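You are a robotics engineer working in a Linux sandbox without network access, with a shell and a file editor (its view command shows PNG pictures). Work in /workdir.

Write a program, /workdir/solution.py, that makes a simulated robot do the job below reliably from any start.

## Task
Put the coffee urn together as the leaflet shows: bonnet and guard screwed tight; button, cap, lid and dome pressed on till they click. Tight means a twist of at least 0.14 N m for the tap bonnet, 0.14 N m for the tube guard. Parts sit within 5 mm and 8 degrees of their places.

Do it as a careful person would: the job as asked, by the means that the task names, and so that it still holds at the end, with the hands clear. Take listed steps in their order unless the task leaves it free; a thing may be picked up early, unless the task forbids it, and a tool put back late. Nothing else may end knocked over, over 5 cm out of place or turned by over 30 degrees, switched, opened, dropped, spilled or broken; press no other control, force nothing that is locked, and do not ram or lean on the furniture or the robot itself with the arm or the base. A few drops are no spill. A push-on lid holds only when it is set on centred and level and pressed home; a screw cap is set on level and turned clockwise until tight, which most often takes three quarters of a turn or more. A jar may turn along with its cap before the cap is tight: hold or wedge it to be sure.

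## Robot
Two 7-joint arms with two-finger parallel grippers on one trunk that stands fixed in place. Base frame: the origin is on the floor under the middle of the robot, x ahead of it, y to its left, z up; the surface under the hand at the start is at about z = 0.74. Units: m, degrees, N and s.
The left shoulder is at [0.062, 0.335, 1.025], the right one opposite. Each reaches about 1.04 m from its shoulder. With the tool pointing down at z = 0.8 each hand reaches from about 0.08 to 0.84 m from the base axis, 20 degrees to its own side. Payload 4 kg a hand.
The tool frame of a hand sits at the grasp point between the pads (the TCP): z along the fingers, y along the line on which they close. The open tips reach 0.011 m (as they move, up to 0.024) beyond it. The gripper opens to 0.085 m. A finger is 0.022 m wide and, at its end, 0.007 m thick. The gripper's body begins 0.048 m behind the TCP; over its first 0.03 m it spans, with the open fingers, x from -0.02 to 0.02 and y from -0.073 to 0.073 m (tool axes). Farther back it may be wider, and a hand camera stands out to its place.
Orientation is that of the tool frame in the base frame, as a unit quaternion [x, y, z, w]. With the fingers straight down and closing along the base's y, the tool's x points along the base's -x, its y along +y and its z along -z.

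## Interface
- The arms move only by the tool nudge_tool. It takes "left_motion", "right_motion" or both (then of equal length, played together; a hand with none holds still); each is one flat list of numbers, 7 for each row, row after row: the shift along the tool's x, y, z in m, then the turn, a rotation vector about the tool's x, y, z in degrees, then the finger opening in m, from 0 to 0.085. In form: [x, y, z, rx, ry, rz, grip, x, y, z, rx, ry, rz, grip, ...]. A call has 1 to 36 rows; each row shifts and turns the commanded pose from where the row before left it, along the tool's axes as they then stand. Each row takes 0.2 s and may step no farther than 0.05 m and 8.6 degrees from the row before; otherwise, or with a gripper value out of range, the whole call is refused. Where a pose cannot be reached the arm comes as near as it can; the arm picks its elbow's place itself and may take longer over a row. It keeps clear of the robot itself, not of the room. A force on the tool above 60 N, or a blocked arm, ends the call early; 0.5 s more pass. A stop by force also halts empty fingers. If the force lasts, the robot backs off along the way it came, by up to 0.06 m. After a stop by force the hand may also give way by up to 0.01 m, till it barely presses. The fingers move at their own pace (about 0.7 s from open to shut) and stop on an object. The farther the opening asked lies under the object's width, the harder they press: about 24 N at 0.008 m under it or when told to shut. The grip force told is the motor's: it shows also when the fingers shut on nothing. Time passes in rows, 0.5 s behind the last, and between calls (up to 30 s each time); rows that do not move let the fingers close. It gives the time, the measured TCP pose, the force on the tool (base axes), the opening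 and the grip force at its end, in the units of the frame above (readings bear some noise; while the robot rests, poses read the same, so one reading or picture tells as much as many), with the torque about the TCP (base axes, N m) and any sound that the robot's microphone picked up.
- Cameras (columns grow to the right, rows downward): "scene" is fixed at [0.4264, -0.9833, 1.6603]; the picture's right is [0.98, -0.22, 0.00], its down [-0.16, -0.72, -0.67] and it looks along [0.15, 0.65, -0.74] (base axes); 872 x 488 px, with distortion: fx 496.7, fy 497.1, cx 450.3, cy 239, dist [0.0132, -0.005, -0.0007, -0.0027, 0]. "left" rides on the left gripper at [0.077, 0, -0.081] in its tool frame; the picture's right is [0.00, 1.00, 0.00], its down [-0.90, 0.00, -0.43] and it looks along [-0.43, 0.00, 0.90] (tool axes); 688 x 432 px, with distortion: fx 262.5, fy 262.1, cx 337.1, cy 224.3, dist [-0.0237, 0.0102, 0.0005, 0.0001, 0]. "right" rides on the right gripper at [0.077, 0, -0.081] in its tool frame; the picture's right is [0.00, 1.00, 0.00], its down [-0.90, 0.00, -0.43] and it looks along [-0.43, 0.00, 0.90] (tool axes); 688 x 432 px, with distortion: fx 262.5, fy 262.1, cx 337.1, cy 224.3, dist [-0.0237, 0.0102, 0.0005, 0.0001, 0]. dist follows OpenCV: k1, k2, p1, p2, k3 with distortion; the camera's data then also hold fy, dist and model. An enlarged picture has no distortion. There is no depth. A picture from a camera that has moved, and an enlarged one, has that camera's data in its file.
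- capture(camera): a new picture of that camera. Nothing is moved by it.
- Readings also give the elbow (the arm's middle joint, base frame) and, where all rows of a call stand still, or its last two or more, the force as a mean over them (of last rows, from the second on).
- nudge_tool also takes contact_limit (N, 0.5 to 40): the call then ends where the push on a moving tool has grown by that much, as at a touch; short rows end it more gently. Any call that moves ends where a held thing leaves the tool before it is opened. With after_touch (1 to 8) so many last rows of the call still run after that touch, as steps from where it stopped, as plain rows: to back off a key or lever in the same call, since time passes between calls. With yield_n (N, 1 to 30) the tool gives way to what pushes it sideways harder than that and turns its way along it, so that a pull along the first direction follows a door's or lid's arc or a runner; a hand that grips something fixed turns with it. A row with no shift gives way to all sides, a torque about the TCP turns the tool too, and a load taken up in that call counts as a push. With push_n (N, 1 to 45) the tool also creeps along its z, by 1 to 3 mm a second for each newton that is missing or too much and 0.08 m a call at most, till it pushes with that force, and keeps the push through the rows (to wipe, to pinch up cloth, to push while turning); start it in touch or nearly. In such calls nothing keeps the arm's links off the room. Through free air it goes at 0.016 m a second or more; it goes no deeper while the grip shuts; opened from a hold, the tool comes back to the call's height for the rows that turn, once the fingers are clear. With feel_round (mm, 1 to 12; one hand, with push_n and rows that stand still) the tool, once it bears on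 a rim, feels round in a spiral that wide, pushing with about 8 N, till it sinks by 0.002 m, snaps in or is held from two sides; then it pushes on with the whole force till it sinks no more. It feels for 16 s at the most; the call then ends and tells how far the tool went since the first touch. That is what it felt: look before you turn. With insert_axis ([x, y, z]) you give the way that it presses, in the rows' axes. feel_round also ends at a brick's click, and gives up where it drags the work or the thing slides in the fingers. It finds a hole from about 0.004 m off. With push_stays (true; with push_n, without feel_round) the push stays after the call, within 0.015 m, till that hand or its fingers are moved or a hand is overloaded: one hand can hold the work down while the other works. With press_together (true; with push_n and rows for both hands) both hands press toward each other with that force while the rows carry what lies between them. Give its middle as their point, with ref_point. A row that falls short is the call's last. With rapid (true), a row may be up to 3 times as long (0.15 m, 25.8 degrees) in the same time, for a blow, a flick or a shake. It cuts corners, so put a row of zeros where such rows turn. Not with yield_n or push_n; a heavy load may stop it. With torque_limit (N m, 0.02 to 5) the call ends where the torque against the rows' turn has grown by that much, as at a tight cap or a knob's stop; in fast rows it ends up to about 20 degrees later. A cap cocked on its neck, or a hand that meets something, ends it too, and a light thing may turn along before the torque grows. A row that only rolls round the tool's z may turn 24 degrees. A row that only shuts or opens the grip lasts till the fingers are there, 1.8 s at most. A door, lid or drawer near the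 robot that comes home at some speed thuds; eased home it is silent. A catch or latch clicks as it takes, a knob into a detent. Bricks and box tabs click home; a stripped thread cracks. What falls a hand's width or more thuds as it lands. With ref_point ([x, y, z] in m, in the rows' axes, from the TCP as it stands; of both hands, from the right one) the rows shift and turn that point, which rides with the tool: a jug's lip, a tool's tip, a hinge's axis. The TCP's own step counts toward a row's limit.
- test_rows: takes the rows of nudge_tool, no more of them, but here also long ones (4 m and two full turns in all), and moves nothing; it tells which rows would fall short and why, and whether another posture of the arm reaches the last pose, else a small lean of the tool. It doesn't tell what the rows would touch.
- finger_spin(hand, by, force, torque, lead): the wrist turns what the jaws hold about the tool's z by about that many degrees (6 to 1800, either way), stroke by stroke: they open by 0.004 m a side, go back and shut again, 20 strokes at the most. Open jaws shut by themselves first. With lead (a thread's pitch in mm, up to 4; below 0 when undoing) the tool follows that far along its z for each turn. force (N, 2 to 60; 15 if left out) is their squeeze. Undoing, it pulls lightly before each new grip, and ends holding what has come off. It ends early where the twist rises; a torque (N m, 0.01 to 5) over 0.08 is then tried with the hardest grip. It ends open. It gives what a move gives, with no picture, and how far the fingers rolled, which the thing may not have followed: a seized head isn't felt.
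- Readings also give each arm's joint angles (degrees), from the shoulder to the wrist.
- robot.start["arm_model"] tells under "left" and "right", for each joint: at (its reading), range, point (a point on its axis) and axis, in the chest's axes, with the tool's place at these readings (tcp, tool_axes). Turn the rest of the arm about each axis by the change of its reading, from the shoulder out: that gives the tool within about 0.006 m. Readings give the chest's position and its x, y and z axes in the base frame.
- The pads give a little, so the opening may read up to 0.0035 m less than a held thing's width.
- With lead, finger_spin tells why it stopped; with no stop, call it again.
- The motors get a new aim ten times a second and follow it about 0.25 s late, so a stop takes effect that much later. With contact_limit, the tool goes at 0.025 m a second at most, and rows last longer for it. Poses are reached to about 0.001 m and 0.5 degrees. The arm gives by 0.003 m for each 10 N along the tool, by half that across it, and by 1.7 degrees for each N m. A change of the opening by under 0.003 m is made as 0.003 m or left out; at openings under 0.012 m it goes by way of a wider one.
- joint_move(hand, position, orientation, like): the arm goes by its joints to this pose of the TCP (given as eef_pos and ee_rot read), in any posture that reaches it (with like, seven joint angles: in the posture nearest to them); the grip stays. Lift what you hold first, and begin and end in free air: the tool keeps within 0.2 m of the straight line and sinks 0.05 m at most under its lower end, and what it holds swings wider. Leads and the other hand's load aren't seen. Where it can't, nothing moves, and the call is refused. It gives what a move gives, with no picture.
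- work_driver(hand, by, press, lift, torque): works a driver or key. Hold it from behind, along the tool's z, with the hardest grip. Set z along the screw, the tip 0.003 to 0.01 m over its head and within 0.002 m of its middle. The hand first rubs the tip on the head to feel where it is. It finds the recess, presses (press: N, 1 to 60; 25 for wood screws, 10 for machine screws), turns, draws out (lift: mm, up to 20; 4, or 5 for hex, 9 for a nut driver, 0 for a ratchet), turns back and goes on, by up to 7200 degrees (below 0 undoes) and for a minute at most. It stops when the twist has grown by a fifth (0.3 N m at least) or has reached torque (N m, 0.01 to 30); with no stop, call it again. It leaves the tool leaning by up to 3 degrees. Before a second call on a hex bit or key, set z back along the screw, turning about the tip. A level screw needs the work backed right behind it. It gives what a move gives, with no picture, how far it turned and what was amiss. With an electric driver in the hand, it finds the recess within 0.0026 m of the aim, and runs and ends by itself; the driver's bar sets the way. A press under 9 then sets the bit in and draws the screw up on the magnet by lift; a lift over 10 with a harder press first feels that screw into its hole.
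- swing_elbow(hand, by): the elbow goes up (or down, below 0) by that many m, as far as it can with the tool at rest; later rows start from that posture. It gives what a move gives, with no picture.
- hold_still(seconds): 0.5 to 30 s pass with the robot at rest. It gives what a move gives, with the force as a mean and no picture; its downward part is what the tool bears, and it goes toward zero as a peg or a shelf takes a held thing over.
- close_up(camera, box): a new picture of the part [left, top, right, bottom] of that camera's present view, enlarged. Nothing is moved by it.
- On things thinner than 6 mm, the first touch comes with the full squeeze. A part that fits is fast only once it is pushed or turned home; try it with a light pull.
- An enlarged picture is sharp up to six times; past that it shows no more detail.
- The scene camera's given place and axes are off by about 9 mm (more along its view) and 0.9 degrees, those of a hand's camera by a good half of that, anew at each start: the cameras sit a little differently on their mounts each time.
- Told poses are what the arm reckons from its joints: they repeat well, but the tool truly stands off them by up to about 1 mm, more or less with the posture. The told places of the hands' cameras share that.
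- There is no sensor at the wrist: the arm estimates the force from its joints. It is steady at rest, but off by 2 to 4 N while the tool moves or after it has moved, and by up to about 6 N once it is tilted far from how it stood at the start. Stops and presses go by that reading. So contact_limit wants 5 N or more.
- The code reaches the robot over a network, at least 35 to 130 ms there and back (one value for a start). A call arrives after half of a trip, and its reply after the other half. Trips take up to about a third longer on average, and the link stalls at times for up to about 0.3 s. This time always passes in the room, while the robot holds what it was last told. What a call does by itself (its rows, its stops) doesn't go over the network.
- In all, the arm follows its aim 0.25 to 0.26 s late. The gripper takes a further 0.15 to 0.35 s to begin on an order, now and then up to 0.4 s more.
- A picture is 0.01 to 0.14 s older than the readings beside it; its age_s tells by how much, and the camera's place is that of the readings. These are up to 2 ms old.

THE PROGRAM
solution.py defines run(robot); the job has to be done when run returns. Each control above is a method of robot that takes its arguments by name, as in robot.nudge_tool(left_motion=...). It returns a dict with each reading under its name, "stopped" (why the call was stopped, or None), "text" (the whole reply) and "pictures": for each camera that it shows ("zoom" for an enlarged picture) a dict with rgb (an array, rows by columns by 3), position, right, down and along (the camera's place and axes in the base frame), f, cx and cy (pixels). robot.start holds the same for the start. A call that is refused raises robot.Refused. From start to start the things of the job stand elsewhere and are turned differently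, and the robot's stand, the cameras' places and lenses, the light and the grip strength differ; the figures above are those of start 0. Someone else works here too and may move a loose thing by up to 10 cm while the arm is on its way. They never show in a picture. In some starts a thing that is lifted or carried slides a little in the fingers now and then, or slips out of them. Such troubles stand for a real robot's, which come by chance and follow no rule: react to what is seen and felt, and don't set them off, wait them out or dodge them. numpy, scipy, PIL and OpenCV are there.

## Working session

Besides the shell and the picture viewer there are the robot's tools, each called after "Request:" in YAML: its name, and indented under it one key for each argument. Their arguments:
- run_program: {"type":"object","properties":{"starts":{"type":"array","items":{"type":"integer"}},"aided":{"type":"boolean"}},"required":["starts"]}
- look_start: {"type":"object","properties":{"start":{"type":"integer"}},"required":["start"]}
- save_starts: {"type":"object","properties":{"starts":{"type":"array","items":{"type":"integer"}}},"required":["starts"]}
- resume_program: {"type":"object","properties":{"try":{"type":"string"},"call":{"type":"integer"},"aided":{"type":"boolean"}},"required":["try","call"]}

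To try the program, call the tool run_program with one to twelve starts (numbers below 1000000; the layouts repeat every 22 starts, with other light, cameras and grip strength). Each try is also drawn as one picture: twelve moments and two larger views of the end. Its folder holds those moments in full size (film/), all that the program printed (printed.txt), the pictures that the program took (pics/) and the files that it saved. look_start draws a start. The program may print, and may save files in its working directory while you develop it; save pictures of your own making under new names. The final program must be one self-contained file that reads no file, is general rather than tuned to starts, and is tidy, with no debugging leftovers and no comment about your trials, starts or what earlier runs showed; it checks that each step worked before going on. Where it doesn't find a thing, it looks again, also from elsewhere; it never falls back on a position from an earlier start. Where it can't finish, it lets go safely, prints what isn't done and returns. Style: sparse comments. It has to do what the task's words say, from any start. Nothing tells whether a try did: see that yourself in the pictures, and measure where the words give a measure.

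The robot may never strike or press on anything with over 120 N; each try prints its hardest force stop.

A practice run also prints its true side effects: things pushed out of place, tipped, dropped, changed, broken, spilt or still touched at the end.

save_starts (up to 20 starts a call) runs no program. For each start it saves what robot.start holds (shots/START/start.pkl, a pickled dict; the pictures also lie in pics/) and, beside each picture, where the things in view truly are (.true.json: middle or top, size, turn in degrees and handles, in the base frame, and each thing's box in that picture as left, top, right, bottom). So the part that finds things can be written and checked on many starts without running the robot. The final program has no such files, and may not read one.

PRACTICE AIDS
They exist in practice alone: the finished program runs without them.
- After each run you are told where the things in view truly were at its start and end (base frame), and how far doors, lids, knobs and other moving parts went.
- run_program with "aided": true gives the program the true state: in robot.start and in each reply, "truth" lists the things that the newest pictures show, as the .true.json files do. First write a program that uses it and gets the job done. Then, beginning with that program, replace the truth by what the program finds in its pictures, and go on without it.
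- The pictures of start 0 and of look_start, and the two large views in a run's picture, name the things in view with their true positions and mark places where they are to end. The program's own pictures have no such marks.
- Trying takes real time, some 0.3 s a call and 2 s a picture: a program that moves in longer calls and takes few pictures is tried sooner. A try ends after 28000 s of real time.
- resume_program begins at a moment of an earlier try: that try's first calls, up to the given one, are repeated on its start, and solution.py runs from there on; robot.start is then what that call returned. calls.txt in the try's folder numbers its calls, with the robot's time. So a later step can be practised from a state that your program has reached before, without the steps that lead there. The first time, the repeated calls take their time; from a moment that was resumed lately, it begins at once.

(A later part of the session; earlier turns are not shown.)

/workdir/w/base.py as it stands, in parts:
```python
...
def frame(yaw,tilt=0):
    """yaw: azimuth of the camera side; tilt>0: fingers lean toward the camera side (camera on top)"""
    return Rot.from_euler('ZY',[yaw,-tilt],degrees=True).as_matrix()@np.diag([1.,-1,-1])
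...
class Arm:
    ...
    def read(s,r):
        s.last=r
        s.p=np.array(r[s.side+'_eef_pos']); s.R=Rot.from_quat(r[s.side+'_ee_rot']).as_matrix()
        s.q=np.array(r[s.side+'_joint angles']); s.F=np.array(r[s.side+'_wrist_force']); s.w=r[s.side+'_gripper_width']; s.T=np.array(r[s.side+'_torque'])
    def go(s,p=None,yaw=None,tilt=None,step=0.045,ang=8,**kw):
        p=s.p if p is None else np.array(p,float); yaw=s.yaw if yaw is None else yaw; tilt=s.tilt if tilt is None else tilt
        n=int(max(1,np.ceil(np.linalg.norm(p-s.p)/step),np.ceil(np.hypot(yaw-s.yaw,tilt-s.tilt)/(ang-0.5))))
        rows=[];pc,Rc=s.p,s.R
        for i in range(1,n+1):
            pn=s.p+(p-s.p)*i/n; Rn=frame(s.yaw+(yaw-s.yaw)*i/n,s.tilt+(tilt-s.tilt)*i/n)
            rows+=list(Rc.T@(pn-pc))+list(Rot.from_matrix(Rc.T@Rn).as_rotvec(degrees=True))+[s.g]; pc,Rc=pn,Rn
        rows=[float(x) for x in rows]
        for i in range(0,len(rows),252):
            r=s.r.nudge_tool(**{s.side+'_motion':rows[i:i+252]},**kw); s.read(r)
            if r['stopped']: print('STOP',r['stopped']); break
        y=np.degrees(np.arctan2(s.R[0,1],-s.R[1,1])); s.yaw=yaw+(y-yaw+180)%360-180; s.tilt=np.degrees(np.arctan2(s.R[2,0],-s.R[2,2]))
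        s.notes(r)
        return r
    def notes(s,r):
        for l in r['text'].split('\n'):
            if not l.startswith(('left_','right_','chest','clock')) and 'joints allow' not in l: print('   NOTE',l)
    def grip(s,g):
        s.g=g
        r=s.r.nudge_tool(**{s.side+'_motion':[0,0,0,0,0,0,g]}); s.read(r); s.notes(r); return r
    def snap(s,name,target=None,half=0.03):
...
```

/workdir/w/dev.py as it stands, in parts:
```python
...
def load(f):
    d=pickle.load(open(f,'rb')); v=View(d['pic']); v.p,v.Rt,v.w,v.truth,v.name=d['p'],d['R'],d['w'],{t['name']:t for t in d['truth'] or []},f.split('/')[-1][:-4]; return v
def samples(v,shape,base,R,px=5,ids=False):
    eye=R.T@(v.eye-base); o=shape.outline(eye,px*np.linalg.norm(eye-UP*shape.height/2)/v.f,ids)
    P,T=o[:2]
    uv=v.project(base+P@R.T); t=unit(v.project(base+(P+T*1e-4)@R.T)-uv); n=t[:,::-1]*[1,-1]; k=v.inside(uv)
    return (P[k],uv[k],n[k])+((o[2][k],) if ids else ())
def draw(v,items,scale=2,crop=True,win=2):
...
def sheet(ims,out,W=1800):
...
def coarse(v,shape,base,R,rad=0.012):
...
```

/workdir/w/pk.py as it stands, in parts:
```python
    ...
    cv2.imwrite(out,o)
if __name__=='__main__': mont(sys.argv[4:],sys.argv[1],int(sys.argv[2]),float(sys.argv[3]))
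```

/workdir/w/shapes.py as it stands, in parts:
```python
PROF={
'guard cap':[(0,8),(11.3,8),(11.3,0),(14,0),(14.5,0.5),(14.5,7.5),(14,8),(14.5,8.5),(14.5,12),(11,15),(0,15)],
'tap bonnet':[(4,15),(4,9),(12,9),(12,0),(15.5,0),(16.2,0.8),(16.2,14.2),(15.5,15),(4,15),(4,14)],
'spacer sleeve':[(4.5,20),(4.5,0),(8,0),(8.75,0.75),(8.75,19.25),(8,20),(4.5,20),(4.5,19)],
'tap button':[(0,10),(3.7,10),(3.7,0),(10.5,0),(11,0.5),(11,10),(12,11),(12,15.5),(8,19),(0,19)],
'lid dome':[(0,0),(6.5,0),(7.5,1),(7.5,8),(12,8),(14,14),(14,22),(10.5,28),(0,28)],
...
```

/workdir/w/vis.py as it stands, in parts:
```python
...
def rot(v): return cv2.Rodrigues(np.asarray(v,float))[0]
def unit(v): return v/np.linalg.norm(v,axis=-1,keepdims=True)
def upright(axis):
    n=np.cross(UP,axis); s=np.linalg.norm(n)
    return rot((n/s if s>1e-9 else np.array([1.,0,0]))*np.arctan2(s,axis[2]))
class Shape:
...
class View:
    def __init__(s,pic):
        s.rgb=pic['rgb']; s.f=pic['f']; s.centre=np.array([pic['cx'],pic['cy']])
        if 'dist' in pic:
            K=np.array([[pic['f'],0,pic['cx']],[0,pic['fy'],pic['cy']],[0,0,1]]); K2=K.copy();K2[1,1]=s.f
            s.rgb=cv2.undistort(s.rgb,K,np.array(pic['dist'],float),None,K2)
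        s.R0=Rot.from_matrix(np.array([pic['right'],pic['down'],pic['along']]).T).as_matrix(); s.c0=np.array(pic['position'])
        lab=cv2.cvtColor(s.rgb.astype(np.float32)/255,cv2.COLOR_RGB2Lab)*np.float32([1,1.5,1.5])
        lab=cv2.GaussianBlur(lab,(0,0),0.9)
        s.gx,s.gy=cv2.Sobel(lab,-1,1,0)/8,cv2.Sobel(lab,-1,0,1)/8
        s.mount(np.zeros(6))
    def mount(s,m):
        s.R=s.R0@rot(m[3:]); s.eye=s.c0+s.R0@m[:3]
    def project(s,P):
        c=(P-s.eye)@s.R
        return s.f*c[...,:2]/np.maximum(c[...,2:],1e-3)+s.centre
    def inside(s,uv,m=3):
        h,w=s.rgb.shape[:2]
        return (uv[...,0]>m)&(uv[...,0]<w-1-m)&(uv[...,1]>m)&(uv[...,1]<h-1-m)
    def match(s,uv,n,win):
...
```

View /workdir/w/m1.png

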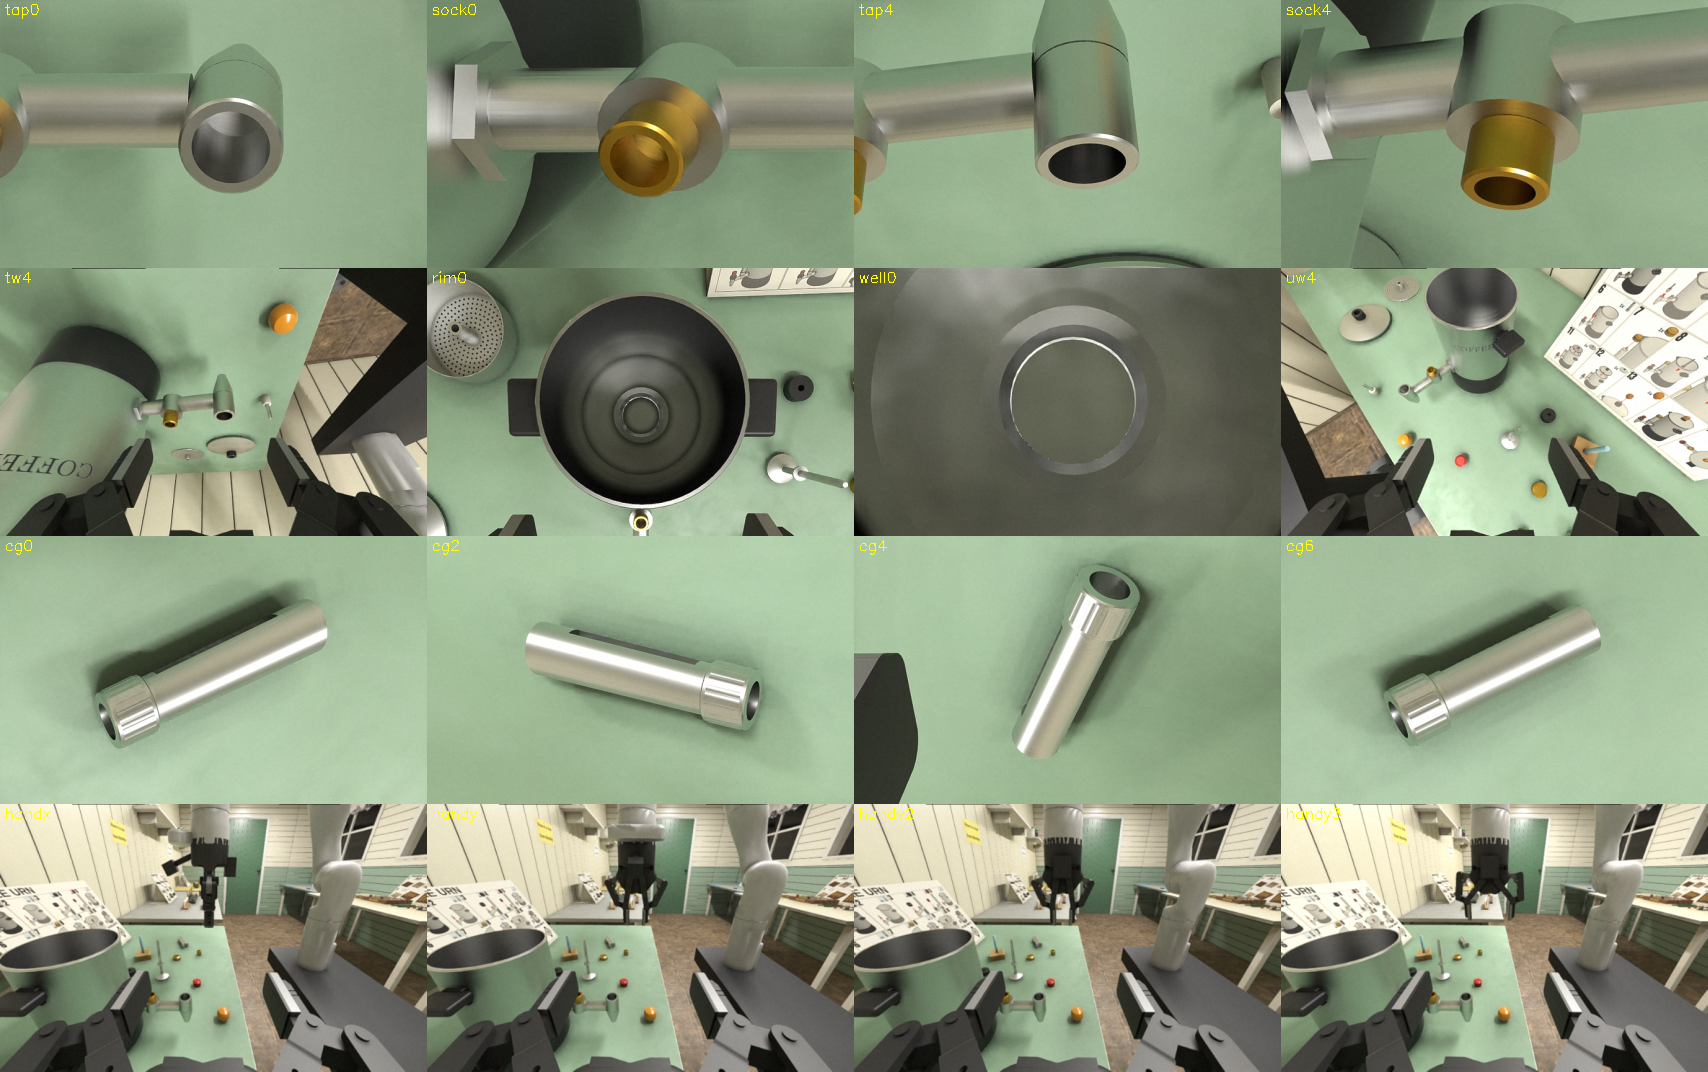

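```bash
cd /workdir/w; cat > cal.py <<'E'
from dev import *
from shapes import PROF
D='../runs/007_start4/'
SH={n:Shape(p) for n,p in PROF.items()}
def bundle(views,names,T,quiet=False,m0=np.zeros(6)):
    B=[np.array(T[n]['centre'][:2]+[0.74]) for n in names]
    x=np.r_[m0,0,np.zeros(2*len(names))]; sig=np.r_[[.005]*3,[.01]*3,0.002,[.01]*(2*len(names))]
    base=lambda x,i:B[i]+[x[7+2*i],x[8+2*i],x[6]]
    for it,win in enumerate((0,6,4,3,2,2)):
        O=[]
        for v in views:
            v.mount(x[:6])
            for i,n in enumerate(names):
                c=v.project(base(x,i))
                if not v.inside(c,25) or (v.f<300 and c[1]>260): continue
                sh=coarse(v,SH[n],base(x,i),np.eye(3))[0] if win==0 else 0
                P,uv,nn=samples(v,SH[n],base(x,i)+sh,np.eye(3),px=3 if v.f<300 else 6); d,w=v.match(uv,nn,win or 3); O.append((v,i,P,uv+nn*d[:,None],nn,w))
        def res(x,raw=False):
            out=[x/sig*0.3]
            for v,i,P,e,nn,w in O:
                v.mount(x[:6]); q=((v.project(base(x,i)+P)-e)*nn).sum(1)*np.linalg.norm(B[i]-v.eye)/v.f*1000
                out.append(w*q/np.sqrt(1+np.abs(q)/0.3)/np.sqrt(len(q)))
            return np.concatenate(out)
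        x=least_squares(res,x,x_scale=sig,max_nfev=10).x
    print('mount',x[:3]*1000,np.degrees(x[3:6]),'dz',x[6]*1000,'xy',x[7:]*1000)
    if not quiet:
        for v,i,P,e,nn,w in O:
            v.mount(x[:6]); q=((v.project(base(x,i)+P)-e)*nn).sum(1); s=np.linalg.lstsq(nn*w[:,None],q*w,rcond=None)[0]
            if i==0: print(v.name,names[i],'px',s.round(2),'mm',(s*np.linalg.norm(B[i]-v.eye)/v.f*1000).round(2))
    return x[:6]
if __name__=='__main__':
    W=[load(D+'c%d.pkl'%i) for i in range(9)]; Z=[load(D+'cz%d.pkl'%i) for i in range(9)]; T=W[0].truth
    N=['guard cap','tap button','spacer sleeve','tap bonnet']
    m=bundle(W+Z,N,T); np.save('m4.npy',m)
    bundle(W,N,T,1); bundle(Z,N[:1],T,1); bundle(W[:5],N,T,1); bundle(W[5:],N,T,1); bundle([W[i] for i in (1,3,6,2)],N,T,1)
    ims=[]
    for n,yaw in (('handx',0),('handy',90),('handy2',-90),('handy3',-90)):
        v=load(D+n+'.pkl'); X,Zz=np.meshgrid(np.arange(130,-130,-0.6),np.arange(260,-40,-0.6))
        P=np.stack([0.42+X/1000,X*0-0.2,0.95+Zz/1000],-1); im=cv2.remap(cv2.cvtColor(v.rgb,4),v.project(P).astype(np.float32),None,2)
        im=(255*(im/255.)**0.6).astype(np.uint8)
        for k in range(-120,130,20): cv2.line(im,(int((130-k)/.6),0),(int((130-k)/.6),999),(0,0,255) if k else (255,0,0),1); cv2.putText(im,str(k),(int((130-k)/.6),10),0,.3,(0,0,0))
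        for k in range(-20,260,20): cv2.line(im,(0,int((260-k)/.6)),(999,int((260-k)/.6)),(0,0,255) if k else (255,0,0),1); cv2.putText(im,str(k),(0,int((260-k)/.6)),0,.35,(0,0,0))
        ims.append(im)
    sheet(ims,'m1.png')
E
python3 cal.py
```

```text
mount [-0.4246 -0.3913 -2.3111] [-0.0841 -0.0194  0.3726] dz -0.5984674993099027 xy [-0.3192 -0.6347 -0.5296 -0.0102 -0.721  -0.3678 -0.3898 -0.9213]
c0 guard cap px [ 0.15 -0.46] mm [ 0.15 -0.46]
c1 guard cap px [ 0.42 -0.13] mm [ 0.45 -0.14]
c2 guard cap px [0.1  0.12] mm [0.11 0.14]
c3 guard cap px [-0.23 -0.03] mm [-0.24 -0.03]
c4 guard cap px [-0.07 -0.34] mm [-0.07 -0.37]
c5 guard cap px [-0.06  0.14] mm [-0.07  0.15]
c6 guard cap px [0.36 0.31] mm [0.58 0.49]
c7 guard cap px [ 0.29 -0.21] mm [ 0.33 -0.23]
c8 guard cap px [0.   0.01] mm [0.   0.01]
cz0 guard cap px [-0.5  0.2] mm [-0.09  0.03]
cz1 guard cap px [-0.45 -0.6 ] mm [-0.08 -0.11]
cz2 guard cap px [-1.05 -0.09] mm [-0.2  -0.02]
cz3 guard cap px [-1.26 -0.16] mm [-0.22 -0.03]
cz4 guard cap px [-1.29 -1.56] mm [-0.24 -0.29]
cz5 guard cap px [-0.75 -0.23] mm [-0.14 -0.04]
cz6 guard cap px [-0.6  -1.79] mm [-0.16 -0.48]
cz7 guard cap px [-0.2  -1.43] mm [-0.04 -0.27]
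cz8 guard cap px [-0.85 -1.2 ] mm [-0.15 -0.22]
mount [-0.2878 -0.5168 -2.3706] [-0.1165 -0.0315  0.359 ] dz -0.6783668877479466 xy [-0.28   -0.6302 -0.5929  0.0723 -0.7437 -0.3863 -0.3578 -0.8223]
mount [-0.3593  0.2781 -1.5446] [ 0.0666 -0.0584  0.2829] dz 0.4223120585259139 xy [-0.57   -0.7087]
mount [-0.5879 -0.5481 -2.3315] [-0.1431  0.0721  0.0603] dz -0.3982983290629925 xy [-0.6024 -0.3256 -1.5693 -0.3011 -0.6747 -0.5028 -1.1061  0.1914]
mount [-0.2737 -0.3116 -2.3529] [-0.0811 -0.0068  0.343 ] dz -0.3936233871243891 xy [-0.1879 -0.6848 -0.2612 -0.1622 -0.697  -0.4599 -0.6878 -1.0852]
mount [ 0.006   0.0578 -1.9478] [-0.0447 -0.051   0.0992] dz -0.24310789410426414 xy [-0.4719 -0.4631 -1.5424 -0.9994 -0.6467 -0.547  -1.091  -0.1703]
```

View /workdir/w/m1.png

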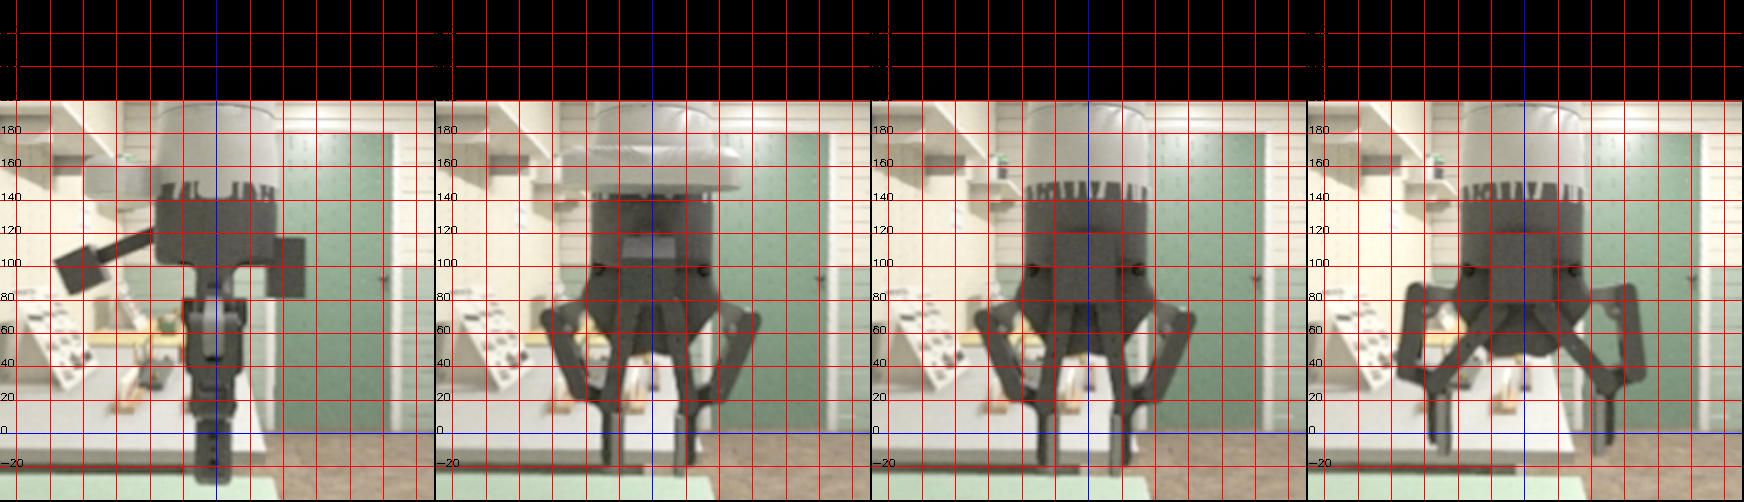

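```bash
cd /workdir/w; sed -i "s/s.centre=np.array(\[pic\['cx'\],pic\['cy'\]\])/s.centre=np.array([pic['cx'],pic['cy']])-0.5/" vis.py; python3 cal.py | grep -E "mount|cz[0-4]|c[0-4] "; cat > meas2.py <<'E'
from dev import *
D='../runs/007_start4/'; m=np.load('m4.npy'); ims=[]
def fit(name,prof0,files,base,R0=np.eye(3),free=(1,1,0,0,0),show=(0,),ps=2.,scale=1.2,wins=(10,8,6,5,4,3,3,2,2)):
    prof0=np.array(prof0,float); V=[load(D+f+'.pkl') for f in files]; base=np.array(base)
    for v in V: v.mount(m)
    def mk(x):
        p=prof0+x[5:].reshape(-1,2); p[prof0[:,0]==0,0]=0; return p
    pose=lambda x:(base+x[:3]/1000,R0@rot([x[3]/57.3,x[4]/57.3,0]))
    x=np.zeros(prof0.size+5); sig=np.r_[np.array(free)*5+1e-3,np.full(prof0.size,ps)]
    for win in wins:
        sh=Shape(mk(x)); O=[]
        for v in V:
            P,uv,n,I=samples(v,sh,*pose(x),ids=True); d,w=v.match(uv,n,win); O.append((I,uv+n*d[:,None],n,w))
        def res(x):
            p=mk(x); out=[x/sig*2]; dp=np.diff(p,axis=0); d0=np.diff(prof0,axis=0); out.append(dp[d0==0]*100); out.append((dp-d0).ravel()*1)
            for v,(I,e,n,w) in zip(V,O):
                r=np.interp(I[:,1],np.arange(len(p)),p[:,0])/1000; z=np.interp(I[:,1],np.arange(len(p)),p[:,1])/1000
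                b,R=pose(x); q=((v.project(b+np.c_[r*np.cos(I[:,0]),r*np.sin(I[:,0]),z]@R.T)-e)*n).sum(1)
                out.append(w*q/np.sqrt(1+np.abs(q)*3/win))
            return np.concatenate(out)
        x=least_squares(res,x,max_nfev=8).x
    p=mk(x); print(name,pose(x)[0],pose(x)[1][:,2],[tuple(map(float,np.round(q,1)+0)) for q in p])
    for i in show: ims.append(draw(V[i],[(Shape(p),*pose(x))],scale))
def tri(files,uv):
    A=np.zeros((3,3));b=np.zeros(3)
    for f,q in zip(files,uv):
        v=load(D+f+'.pkl'); v.mount(m); d=unit(v.R@np.r_[(np.array(q)/0.62-v.centre)/v.f,1]); M=np.eye(3)-np.outer(d,d); A+=M;b+=M@v.eye
    return np.linalg.solve(A,b)
tap=tri(['tap0','tap4'],[(231,147),(1087-853,161)]); sock=tri(['sock0','sock4'],[(641-427,160),(1506-1280,189)]); print(tap,sock)
h=(tap[2]-0.74)*1000; g=(sock[2]-0.74)*1000
fit('tap',[(0,h-55),(5,h-55),(11,h-30),(11,h-0.6),(10.4,h),(8.5,h),(8.5,h-22),(0,h-22)],['tap%d'%i for i in range(5)],[*tap[:2],0.74],show=(0,3,4))
fit('sock',[(0,g-42),(12,g-42),(12,g-14),(8,g-14),(8,g-0.8),(7.2,g),(5.5,g),(5.5,g-14),(0,g-14)],['sock%d'%i for i in range(5)],[*sock[:2],0.74],show=(0,3,4))
fit('urn',[(0,0),(77,0),(72,50),(70,50),(70,201),(72,201),(72,205),(68.5,205),(68.5,50),(0,50)],['rim%d'%i for i in range(5)]+['tw0','tw4','uw4'],[0.633,-0.05,0.74],show=(0,4,7),ps=3,scale=1)
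fit('well',[(0,0),(28,0),(28,65),(24,65),(20.5,61),(20.5,55),(0,55)],['well%d'%i for i in range(4)],[0.633,-0.05,0.74],show=(0,2),ps=5,free=(0.1,0.1,0,0,0),wins=(20,14,10,8,6,5,4,3,3),scale=1)
a=np.array([np.cos(np.radians(-64)),np.sin(np.radians(-64)),-0.03])
fit('guard',[(8.5,88),(8.5,0),(12,0),(13,1),(13,17),(12,18),(11,18),(11,88),(8.5,88),(8.5,87)],['cg%d'%i for i in range(9)],np.array([0.54,-0.488,0.752])-a*0.044,upright(unit(a)),free=(1,1,1,1,1),show=(0,4,3))
sheet(ims,'m1.png')
E
python3 meas2.py
```

```text
mount [-0.5377 -0.4852 -2.0841] [-0.0217 -0.075   0.378 ] dz -0.40374025173668965 xy [-0.3347 -0.6642 -0.5247 -0.1928 -0.7323 -0.4069 -0.6206 -1.0916]
c0 guard cap px [ 0.04 -0.58] mm [ 0.04 -0.58]
c1 guard cap px [ 0.32 -0.23] mm [ 0.35 -0.25]
c2 guard cap px [-0.    0.09] mm [-0.    0.11]
c3 guard cap px [-0.3  -0.15] mm [-0.31 -0.15]
c4 guard cap px [-0.15 -0.4 ] mm [-0.16 -0.44]
cz0 guard cap px [0.41 1.16] mm [0.07 0.2 ]
cz1 guard cap px [0.6  0.93] mm [0.11 0.17]
cz2 guard cap px [0.09 1.64] mm [0.02 0.31]
cz3 guard cap px [0.09 0.94] mm [0.02 0.16]
cz4 guard cap px [-0.   -0.24] mm [-0.   -0.04]
mount [-0.5866 -0.7057 -2.2669] [-0.0483 -0.0764  0.3831] dz -0.6678137963249458 xy [-0.2815 -0.6615 -0.542   0.0435 -0.7462 -0.4016 -0.3204 -0.9402]
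mount [-0.3838  0.2407 -1.5081] [ 0.0781 -0.0714  0.2857] dz 0.41528787427562003 xy [-0.5717 -0.715 ]
mount [-0.9651 -0.8094 -2.3497] [-0.0943  0.0502  0.0587] dz -0.380542800163016 xy [-0.577  -0.297  -1.6115 -0.2669 -0.6813 -0.5131 -1.0925  0.2117]
mount [-0.4879 -0.5651 -2.1041] [-0.0215 -0.0711  0.3585] dz -0.36398972557181125 xy [-0.2257 -0.7219 -0.3553 -0.1463 -0.6961 -0.4703 -0.6765 -1.1719]
mount [-0.2225 -0.2083 -1.735 ] [ 0.0147 -0.1154  0.1317] dz -0.2677623378605751 xy [-0.4894 -0.5122 -1.3826 -1.1328 -0.6425 -0.5536 -1.046  -0.3033]
[ 0.4605 -0.051   0.843 ] [ 0.5205 -0.0511  0.8473]
tap [ 0.4606 -0.0509  0.74  ] [0. 0. 1.] [(0.0, 46.8), (6.1, 46.8), (11.6, 70.0), (11.6, 101.9), (11.0, 103.6), (8.5, 103.6), (8.5, 78.9), (0.0, 78.9)]
sock [ 0.5209 -0.0509  0.74  ] [0. 0. 1.] [(0.0, 66.1), (12.5, 66.1), (12.5, 95.5), (8.0, 95.5), (8.0, 106.8), (7.4, 107.5), (5.6, 107.5), (5.6, 95.3), (0.0, 95.3)]
urn [ 0.6328 -0.0508  0.74  ] [ 0. -0.  1.] [(0.0, 3.4), (76.3, 3.4), (69.9, 56.1), (69.8, 56.1), (69.8, 202.3), (70.5, 202.3), (70.5, 203.9), (67.7, 203.9), (67.7, 49.8), (0.0, 49.8)]
well [ 0.6327 -0.0509  0.74  ] [-0. -0.  1.] [(0.0, -1.3), (29.4, -1.3), (29.4, 63.2), (21.0, 63.2), (20.9, 65.1), (20.9, 64.8), (0.0, 64.8)]
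guard [ 0.5199 -0.4484  0.7533] [ 0.4356 -0.9001 -0.009 ] [(8.6, 88.0), (8.6, 0.0), (12.7, 0.0), (13.1, 1.2), (13.1, 17.4), (11.6, 17.8), (10.1, 17.8), (10.1, 87.8), (8.2, 87.8), (8.2, 86.9)]
```

View /workdir/w/m1.png

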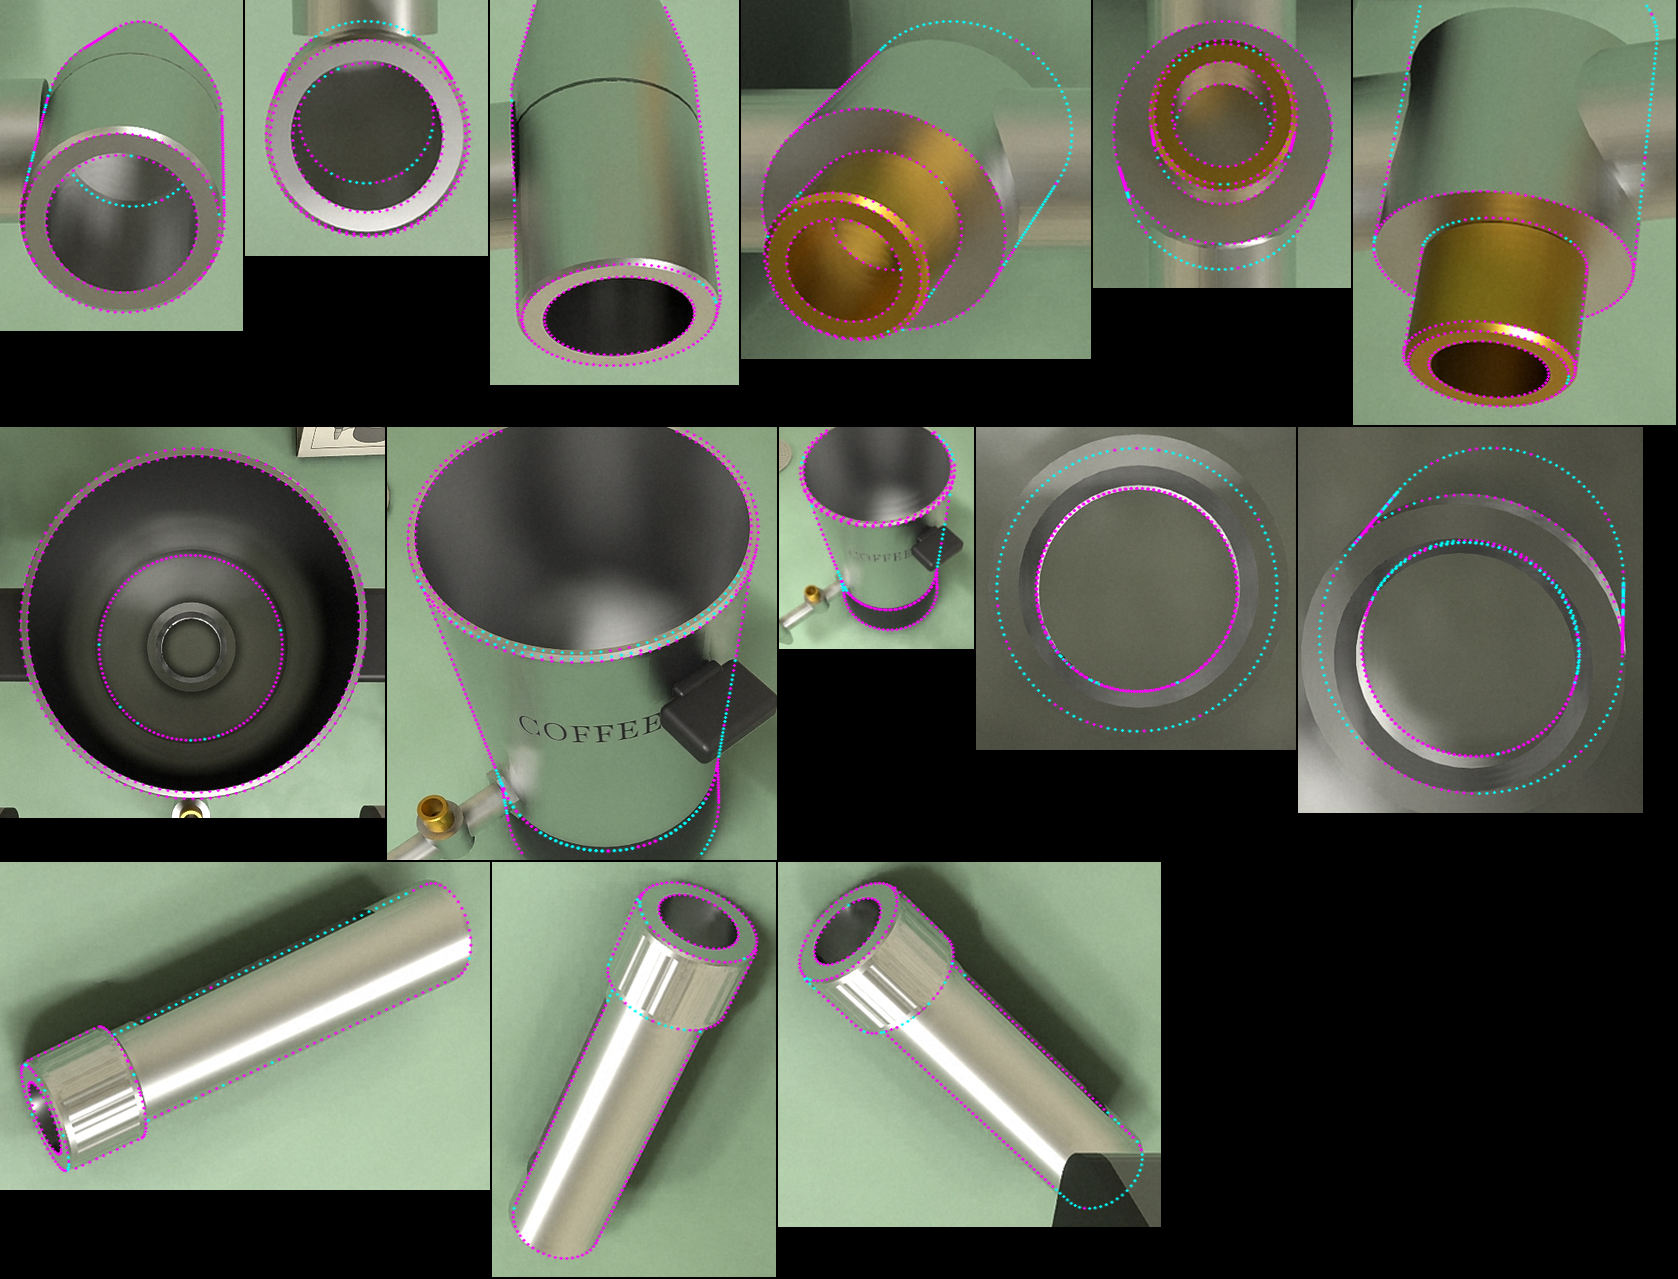

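```bash
cd /workdir; cat w/base.py > solution.py; cat >> solution.py <<'E'
def run(robot):
    A=Arm(robot,'right'); L=Arm(robot,'left')
    T={t['name']:np.array(t['centre']) for t in robot.start['truth']}
    TAP,SOCK,URN=np.array([0.4606,-0.0509]),np.array([0.5209,-0.0509]),np.array([0.6328,-0.0508])
    L.go([0.35,0.4,1.05],-90); A.go([0.45,-0.3,1.05],90)
    def st(A,tag,tip): print('   %s bottom %.1f'%(tag,(A.p[2]-0.0235-tip-0.74)*1000),A.p[:2],'F',A.F,'T',A.T,'w',A.w,'t',A.last['clock'])
    def pick(A,n,tip,w,yaw,z=1.0):
        print(n); t=T[n]; A.g=w+0.016; b=0.745 if n=='sight tube' else 0.74
        A.go([A.p[0],A.p[1],z]); A.go([t[0],t[1],z],yaw,0); A.go([t[0],t[1],b+tip+0.05]); A.go([t[0],t[1],b+tip+0.0235],step=0.01); A.grip(max(0,w-0.009)); A.go([t[0],t[1],z])
    def put(A,xy,tip,h,low,yaw,lim=6):
        A.go([*xy,A.p[2]],yaw); A.go([*xy,0.74+h+tip+0.0235+0.012]); A.go([*xy,0.74+h+tip+0.0235+0.004]); st(A,'over',tip)
        A.go([*xy,0.74+low+tip+0.0235],step=0.002,contact_limit=lim); st(A,'touch',tip)
    def press(A,tip,fs):
        for f in fs:
            r=robot.nudge_tool(**{A.side+'_motion':[0,0,0,0,0,0,A.g]*6},push_n=f); A.read(r); A.notes(r); st(A,'push%d'%f,tip)
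            print('      ',[(t['name'],t['centre'],t['tilt']) for t in r['truth'] if t['name']=='urn body'])
            if 'click' in r['text']: break
    def free(A,w,z=1.0):
        A.grip(w+0.012); A.go([A.p[0],A.p[1],z]); r=A.snap('after%d'%len(log),np.r_[A.p[:2],0.87],0.06); log.append(0)
        print('      ',[(t['name'],t['centre'],t['tilt']) for t in r['truth'] if np.linalg.norm(np.array(t['centre'][:2])-A.p[:2])<0.02])
    def screw(A,tip):
        for i in range(16):
            A.go(yaw=A.yaw-30,ang=4,torque_limit=0.2,push_n=5); st(A,'yaw %.0f'%A.yaw,tip)
            if A.last['stopped'] or A.yaw<-100: break
    log=[]
    pick(A,'tap plunger',0.030,0.007,90); put(A,TAP,0.030,0.104,0.076,90); free(A,0.007)
    pick(A,'tap bonnet',0.003,0.033,90); put(A,TAP,0.003,0.134,0.09,90)
    r=robot.finger_spin(hand='right',by=720,lead=2,torque=0.2); A.read(r); A.notes(r); st(A,'spun',0.003); print(A.q, A.R)
    A.g=A.w; y=np.degrees(np.arctan2(A.R[0,1],-A.R[1,1])); A.yaw=y
    free(A,0.033)
    pick(A,'tap button',0.005,0.024,90); put(A,TAP,0.005,0.134,0.118,90); press(A,0.005,(6,9,12,16,20)); free(A,0.024)
    pick(A,'sight tube',0.063,0.010,90,1.03); put(A,SOCK,0.063,0.108,0.09,90); free(A,0.010)
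    t=T['tube guard']; a=np.array([np.cos(np.radians(-64)),np.sin(np.radians(-64)),0]); g=t+a*0.030
    R=frame(116,40); p=g-R[:,2]*0.015; A.g=0.04
    A.go([p[0],p[1],1.0],116,40); A.go(p-R[:,2]*0.05); A.go(p,step=0.01,contact_limit=8); A.grip(0.013); print('guard',A.w); A.go(p+[0,0,0.12]); A.snap('heldguard',A.p+A.R[:,2]*0.03,0.06)
    R=frame(150,-50); q=np.array([0.46,-0.48,0.74+0.074])-R[:,2]*0.015
    A.go(q+[0,0,0.05],150,-50); A.go(q+[0,0,0.004]); A.go(q-[0,0,0.006],step=0.002,contact_limit=6); print(A.p-q); A.grip(0.04); A.go(A.p-R[:,2]*0.05); r=A.snap('stood',[0.46,-0.48,0.79],0.06)
    for x in r['truth']:
        if x['name']=='tube guard': print(x); T['tube guard']=np.array(x['centre'])
    pick(A,'tube guard',0.072,0.022,90,1.04); put(A,SOCK,0.072,0.182,0.09,90)
    r=robot.finger_spin(hand='right',by=720,lead=2,torque=0.2); A.read(r); A.notes(r); st(A,'spun',0.072)
    A.g=A.w; y=np.degrees(np.arctan2(A.R[0,1],-A.R[1,1])); A.yaw=y
    free(A,0.022)
    pick(A,'guard cap',0.003,0.029,90); put(A,SOCK,0.003,0.186,0.17,90); press(A,0.003,(6,9,12,16,20)); free(A,0.029)
    pick(A,'pump stem',0.112,0.008,0,1.085); put(A,URN,0.112,0.07,0.048,0); free(A,0.008)
    pick(A,'spacer sleeve',0.010,0.018,0); put(A,URN,0.010,0.187,0.13,0); free(A,0.018)
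    A.go([0.4,-0.45,1.0])
    pick(L,'coffee basket',0.026,0.016,0,1.0); put(L,URN,0.026,0.21,0.12,0); free(L,0.016)
    pick(L,'spreader plate',0.006,0.019,0,1.0); put(L,URN,0.006,0.2,0.16,0); free(L,0.019)
    pick(L,'urn lid',0.028,0.03,0,1.01); put(L,URN,0.028,0.205,0.19,0); press(L,0.028,(6,9,12,16,20,25,30)); free(L,0.03,1.03)
    L.go([0.4,0.4,1.03])
    pick(A,'lid dome',0.009,0.028,0,1.03); put(A,URN,0.009,0.24,0.225,0); press(A,0.009,(6,9,12,16,20,25,30)); free(A,0.028,1.05)
    A.go([0.4,-0.45,1.05])
E
sed -i "s/if r\['stopped'\]: print('STOP',r\['stopped'\]); break/if r['stopped']: break/; s/print('   NOTE',l)/print('   NOTE',l.replace('; the commanded pose now lies on the row\\\\'s line, as far along as the tool got',''))/" solution.py w/base.py; grep -n NOTE solution.py
```

```text
38:            if not l.startswith(('left_','right_','chest','clock')) and 'joints allow' not in l: print('   NOTE',l.replace('; the commanded pose now lies on the row\'s line, as far along as the tool got',''))
```

Request:
run_program:
  starts: [4]
  aided: true

```text
start 4: the program ran to its end; ended at 458 s after 200 calls; force stops 0; side effects: none; picture: runs/008_start4/film.png
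truly, at the start (base frame, m): urn body middle [0.58, -0.05, 0.842], turned -90.0 degrees; tap plunger middle [0.389, 0.062, 0.765], turned -100.0 degrees; sight tube middle [0.668, -0.364, 0.787], turned -68.0 degrees; pump stem middle [0.565, -0.242, 0.804], turned 37.0 degrees; spacer sleeve middle [0.461, -0.388, 0.75], turned 93.0 degrees; coffee basket middle [0.738, 0.172, 0.76], turned 107.0 degrees; spreader plate middle [0.63, 0.359, 0.749], turned 82.0 degrees; tap bonnet middle [0.672, -0.258, 0.747], turned -95.0 degrees; tap button middle [0.455, -0.207, 0.749], turned 115.0 degrees; tube guard middle [0.54, -0.488, 0.752], turned -64.0 degrees; guard cap middle [0.542, -0.355, 0.747], turned -140.0 degrees; urn lid middle [0.472, 0.292, 0.76], turned 177.0 degrees; lid dome middle [0.387, -0.094, 0.754], turned -17.0 degrees; tube holder middle [0.668, -0.364, 0.751], turned -68.0 degrees
truly, at the end (base frame, m): urn body middle [0.537, -0.085, 0.842], turned -109.0 degrees; tap plunger middle [0.425, -0.048, 0.843], turned -122.0 degrees; sight tube middle [0.477, -0.065, 0.879], turned -27.0 degrees; pump stem middle [0.587, -0.102, 0.872], turned 25.0 degrees; spacer sleeve middle [0.629, -0.099, 0.818], turned 147.0 degrees; coffee basket middle [0.827, 0.1, 0.76], turned 117.0 degrees; spreader plate middle [0.648, 0.038, 0.749], turned 150.0 degrees; tap bonnet middle [0.424, -0.047, 0.845], turned -116.0 degrees; tap button middle [0.425, -0.048, 0.867], turned 89.0 degrees; tube guard middle [0.407, -0.448, 0.752], turned -53.0 degrees; guard cap middle [0.521, -0.194, 0.747], turned 177.0 degrees; urn lid middle [0.722, 0.012, 0.76], turned 101.0 degrees; lid dome middle [0.856, 0.086, 0.757], turned -166.0 degrees; tube holder middle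 [0.668, -0.364, 0.751], turned -68.0 degrees
0.5
   push6 bottom 205.2 [ 0.6299 -0.0435] F [ 1.5 -1.4  5.9] T [-0.1   0.02 -0.04] w 0.03 t 402.3
       [('urn body', [0.537, -0.085, 0.842], 0)]
   push9 bottom 204.9 [ 0.6294 -0.043 ] F [ 0.7 -0.3  7.9] T [-0.1   0.18  0.01] w 0.03 t 404.1
       [('urn body', [0.537, -0.085, 0.842], 0)]
   push12 bottom 204.2 [ 0.6297 -0.0428] F [ 0.2  1.4 10.3] T [-0.13  0.19 -0.04] w 0.03 t 405.9
       [('urn body', [0.537, -0.085, 0.842], 0)]
   push16 bottom 203.0 [ 0.6304 -0.0425] F [-0.2  2.5 13.8] T [-0.26  0.22 -0.01] w 0.03 t 407.7
       [('urn body', [0.537, -0.085, 0.842], 0)]
   push20 bottom 200.9 [ 0.6315 -0.0411] F [ 0.   4.6 18.5] T [-0.36  0.07 -0.12] w 0.0304 t 409.5
       [('urn body', [0.537, -0.085, 0.842], 0)]
   push25 bottom 199.6 [ 0.6324 -0.0408] F [ 0.5  4.8 23. ] T [-0.48  0.25 -0.11] w 0.0307 t 411.3
       [('urn body', [0.537, -0.085, 0.842], 0)]
   push30 bottom 199.3 [ 0.6325 -0.0408] F [ 1.7  4.2 28.9] T [-0.59  0.31 -0.13] w 0.0307 t 413.1
       [('urn body', [0.537, -0.085, 0.842], 0)]
   NOTE left hand out of reach, approached as far as the arm can: row 1 (row 1: joint 4 at its end (1 is at the shoulder); short by 0.014 m and 2.0 degrees)
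       [('urn lid', [0.649, -0.033, 0.948], 27)]
   NOTE heard: thud
lid dome
   over bottom 243.4 [ 0.6328 -0.0507] F [1.3 1.5 1.7] T [-0.18  0.06 -0.02] w 0.0281 t 436.4
   touch bottom 225.2 [ 0.6329 -0.0507] F [ 0.4 -1.1  0.2] T [ 0.24 -0.1   0.05] w 0.0281 t 439.1
   push6 bottom 215.4 [ 0.6329 -0.0507] F [1.5 0.9 1.4] T [-0.07  0.11  0.05] w 0.0281 t 440.9
       [('urn body', [0.537, -0.085, 0.842], 0)]
   push9 bottom 204.7 [ 0.633  -0.0508] F [ 1.2 -2.3  5.4] T [0.34 0.1  0.08] w 0.0281 t 442.6
       [('urn body', [0.537, -0.085, 0.842], 0)]
   push12 bottom 204.6 [ 0.633  -0.0507] F [ 0.1 -3.2 12.5] T [0.36 0.18 0.08] w 0.0281 t 444.4
       [('urn body', [0.537, -0.085, 0.843], 0)]
   push16 bottom 204.7 [ 0.6335 -0.0499] F [-0.2 -2.6 15.4] T [0.3  0.22 0.07] w 0.0281 t 446.2
       [('urn body', [0.537, -0.085, 0.843], 0)]
   push20 bottom 204.5 [ 0.6337 -0.049 ] F [-1.1 -2.5 20.2] T [0.38 0.12 0.06] w 0.0281 t 448.1
       [('urn body', [0.537, -0.085, 0.843], 0)]
   push25 bottom 204.1 [ 0.6343 -0.048 ] F [-0.6 -0.9 24.5] T [0.22 0.19 0.03] w 0.0281 t 449.8
       [('urn body', [0.537, -0.084, 0.843], 1)]
   push30 bottom 204.1 [ 0.6344 -0.0479] F [-1.5 -0.8 29.7] T [0.28 0.09 0.05] w 0.0281 t 451.6
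       [('urn body', [0.537, -0.084, 0.843], 1)]
   NOTE heard: thud
       []
```

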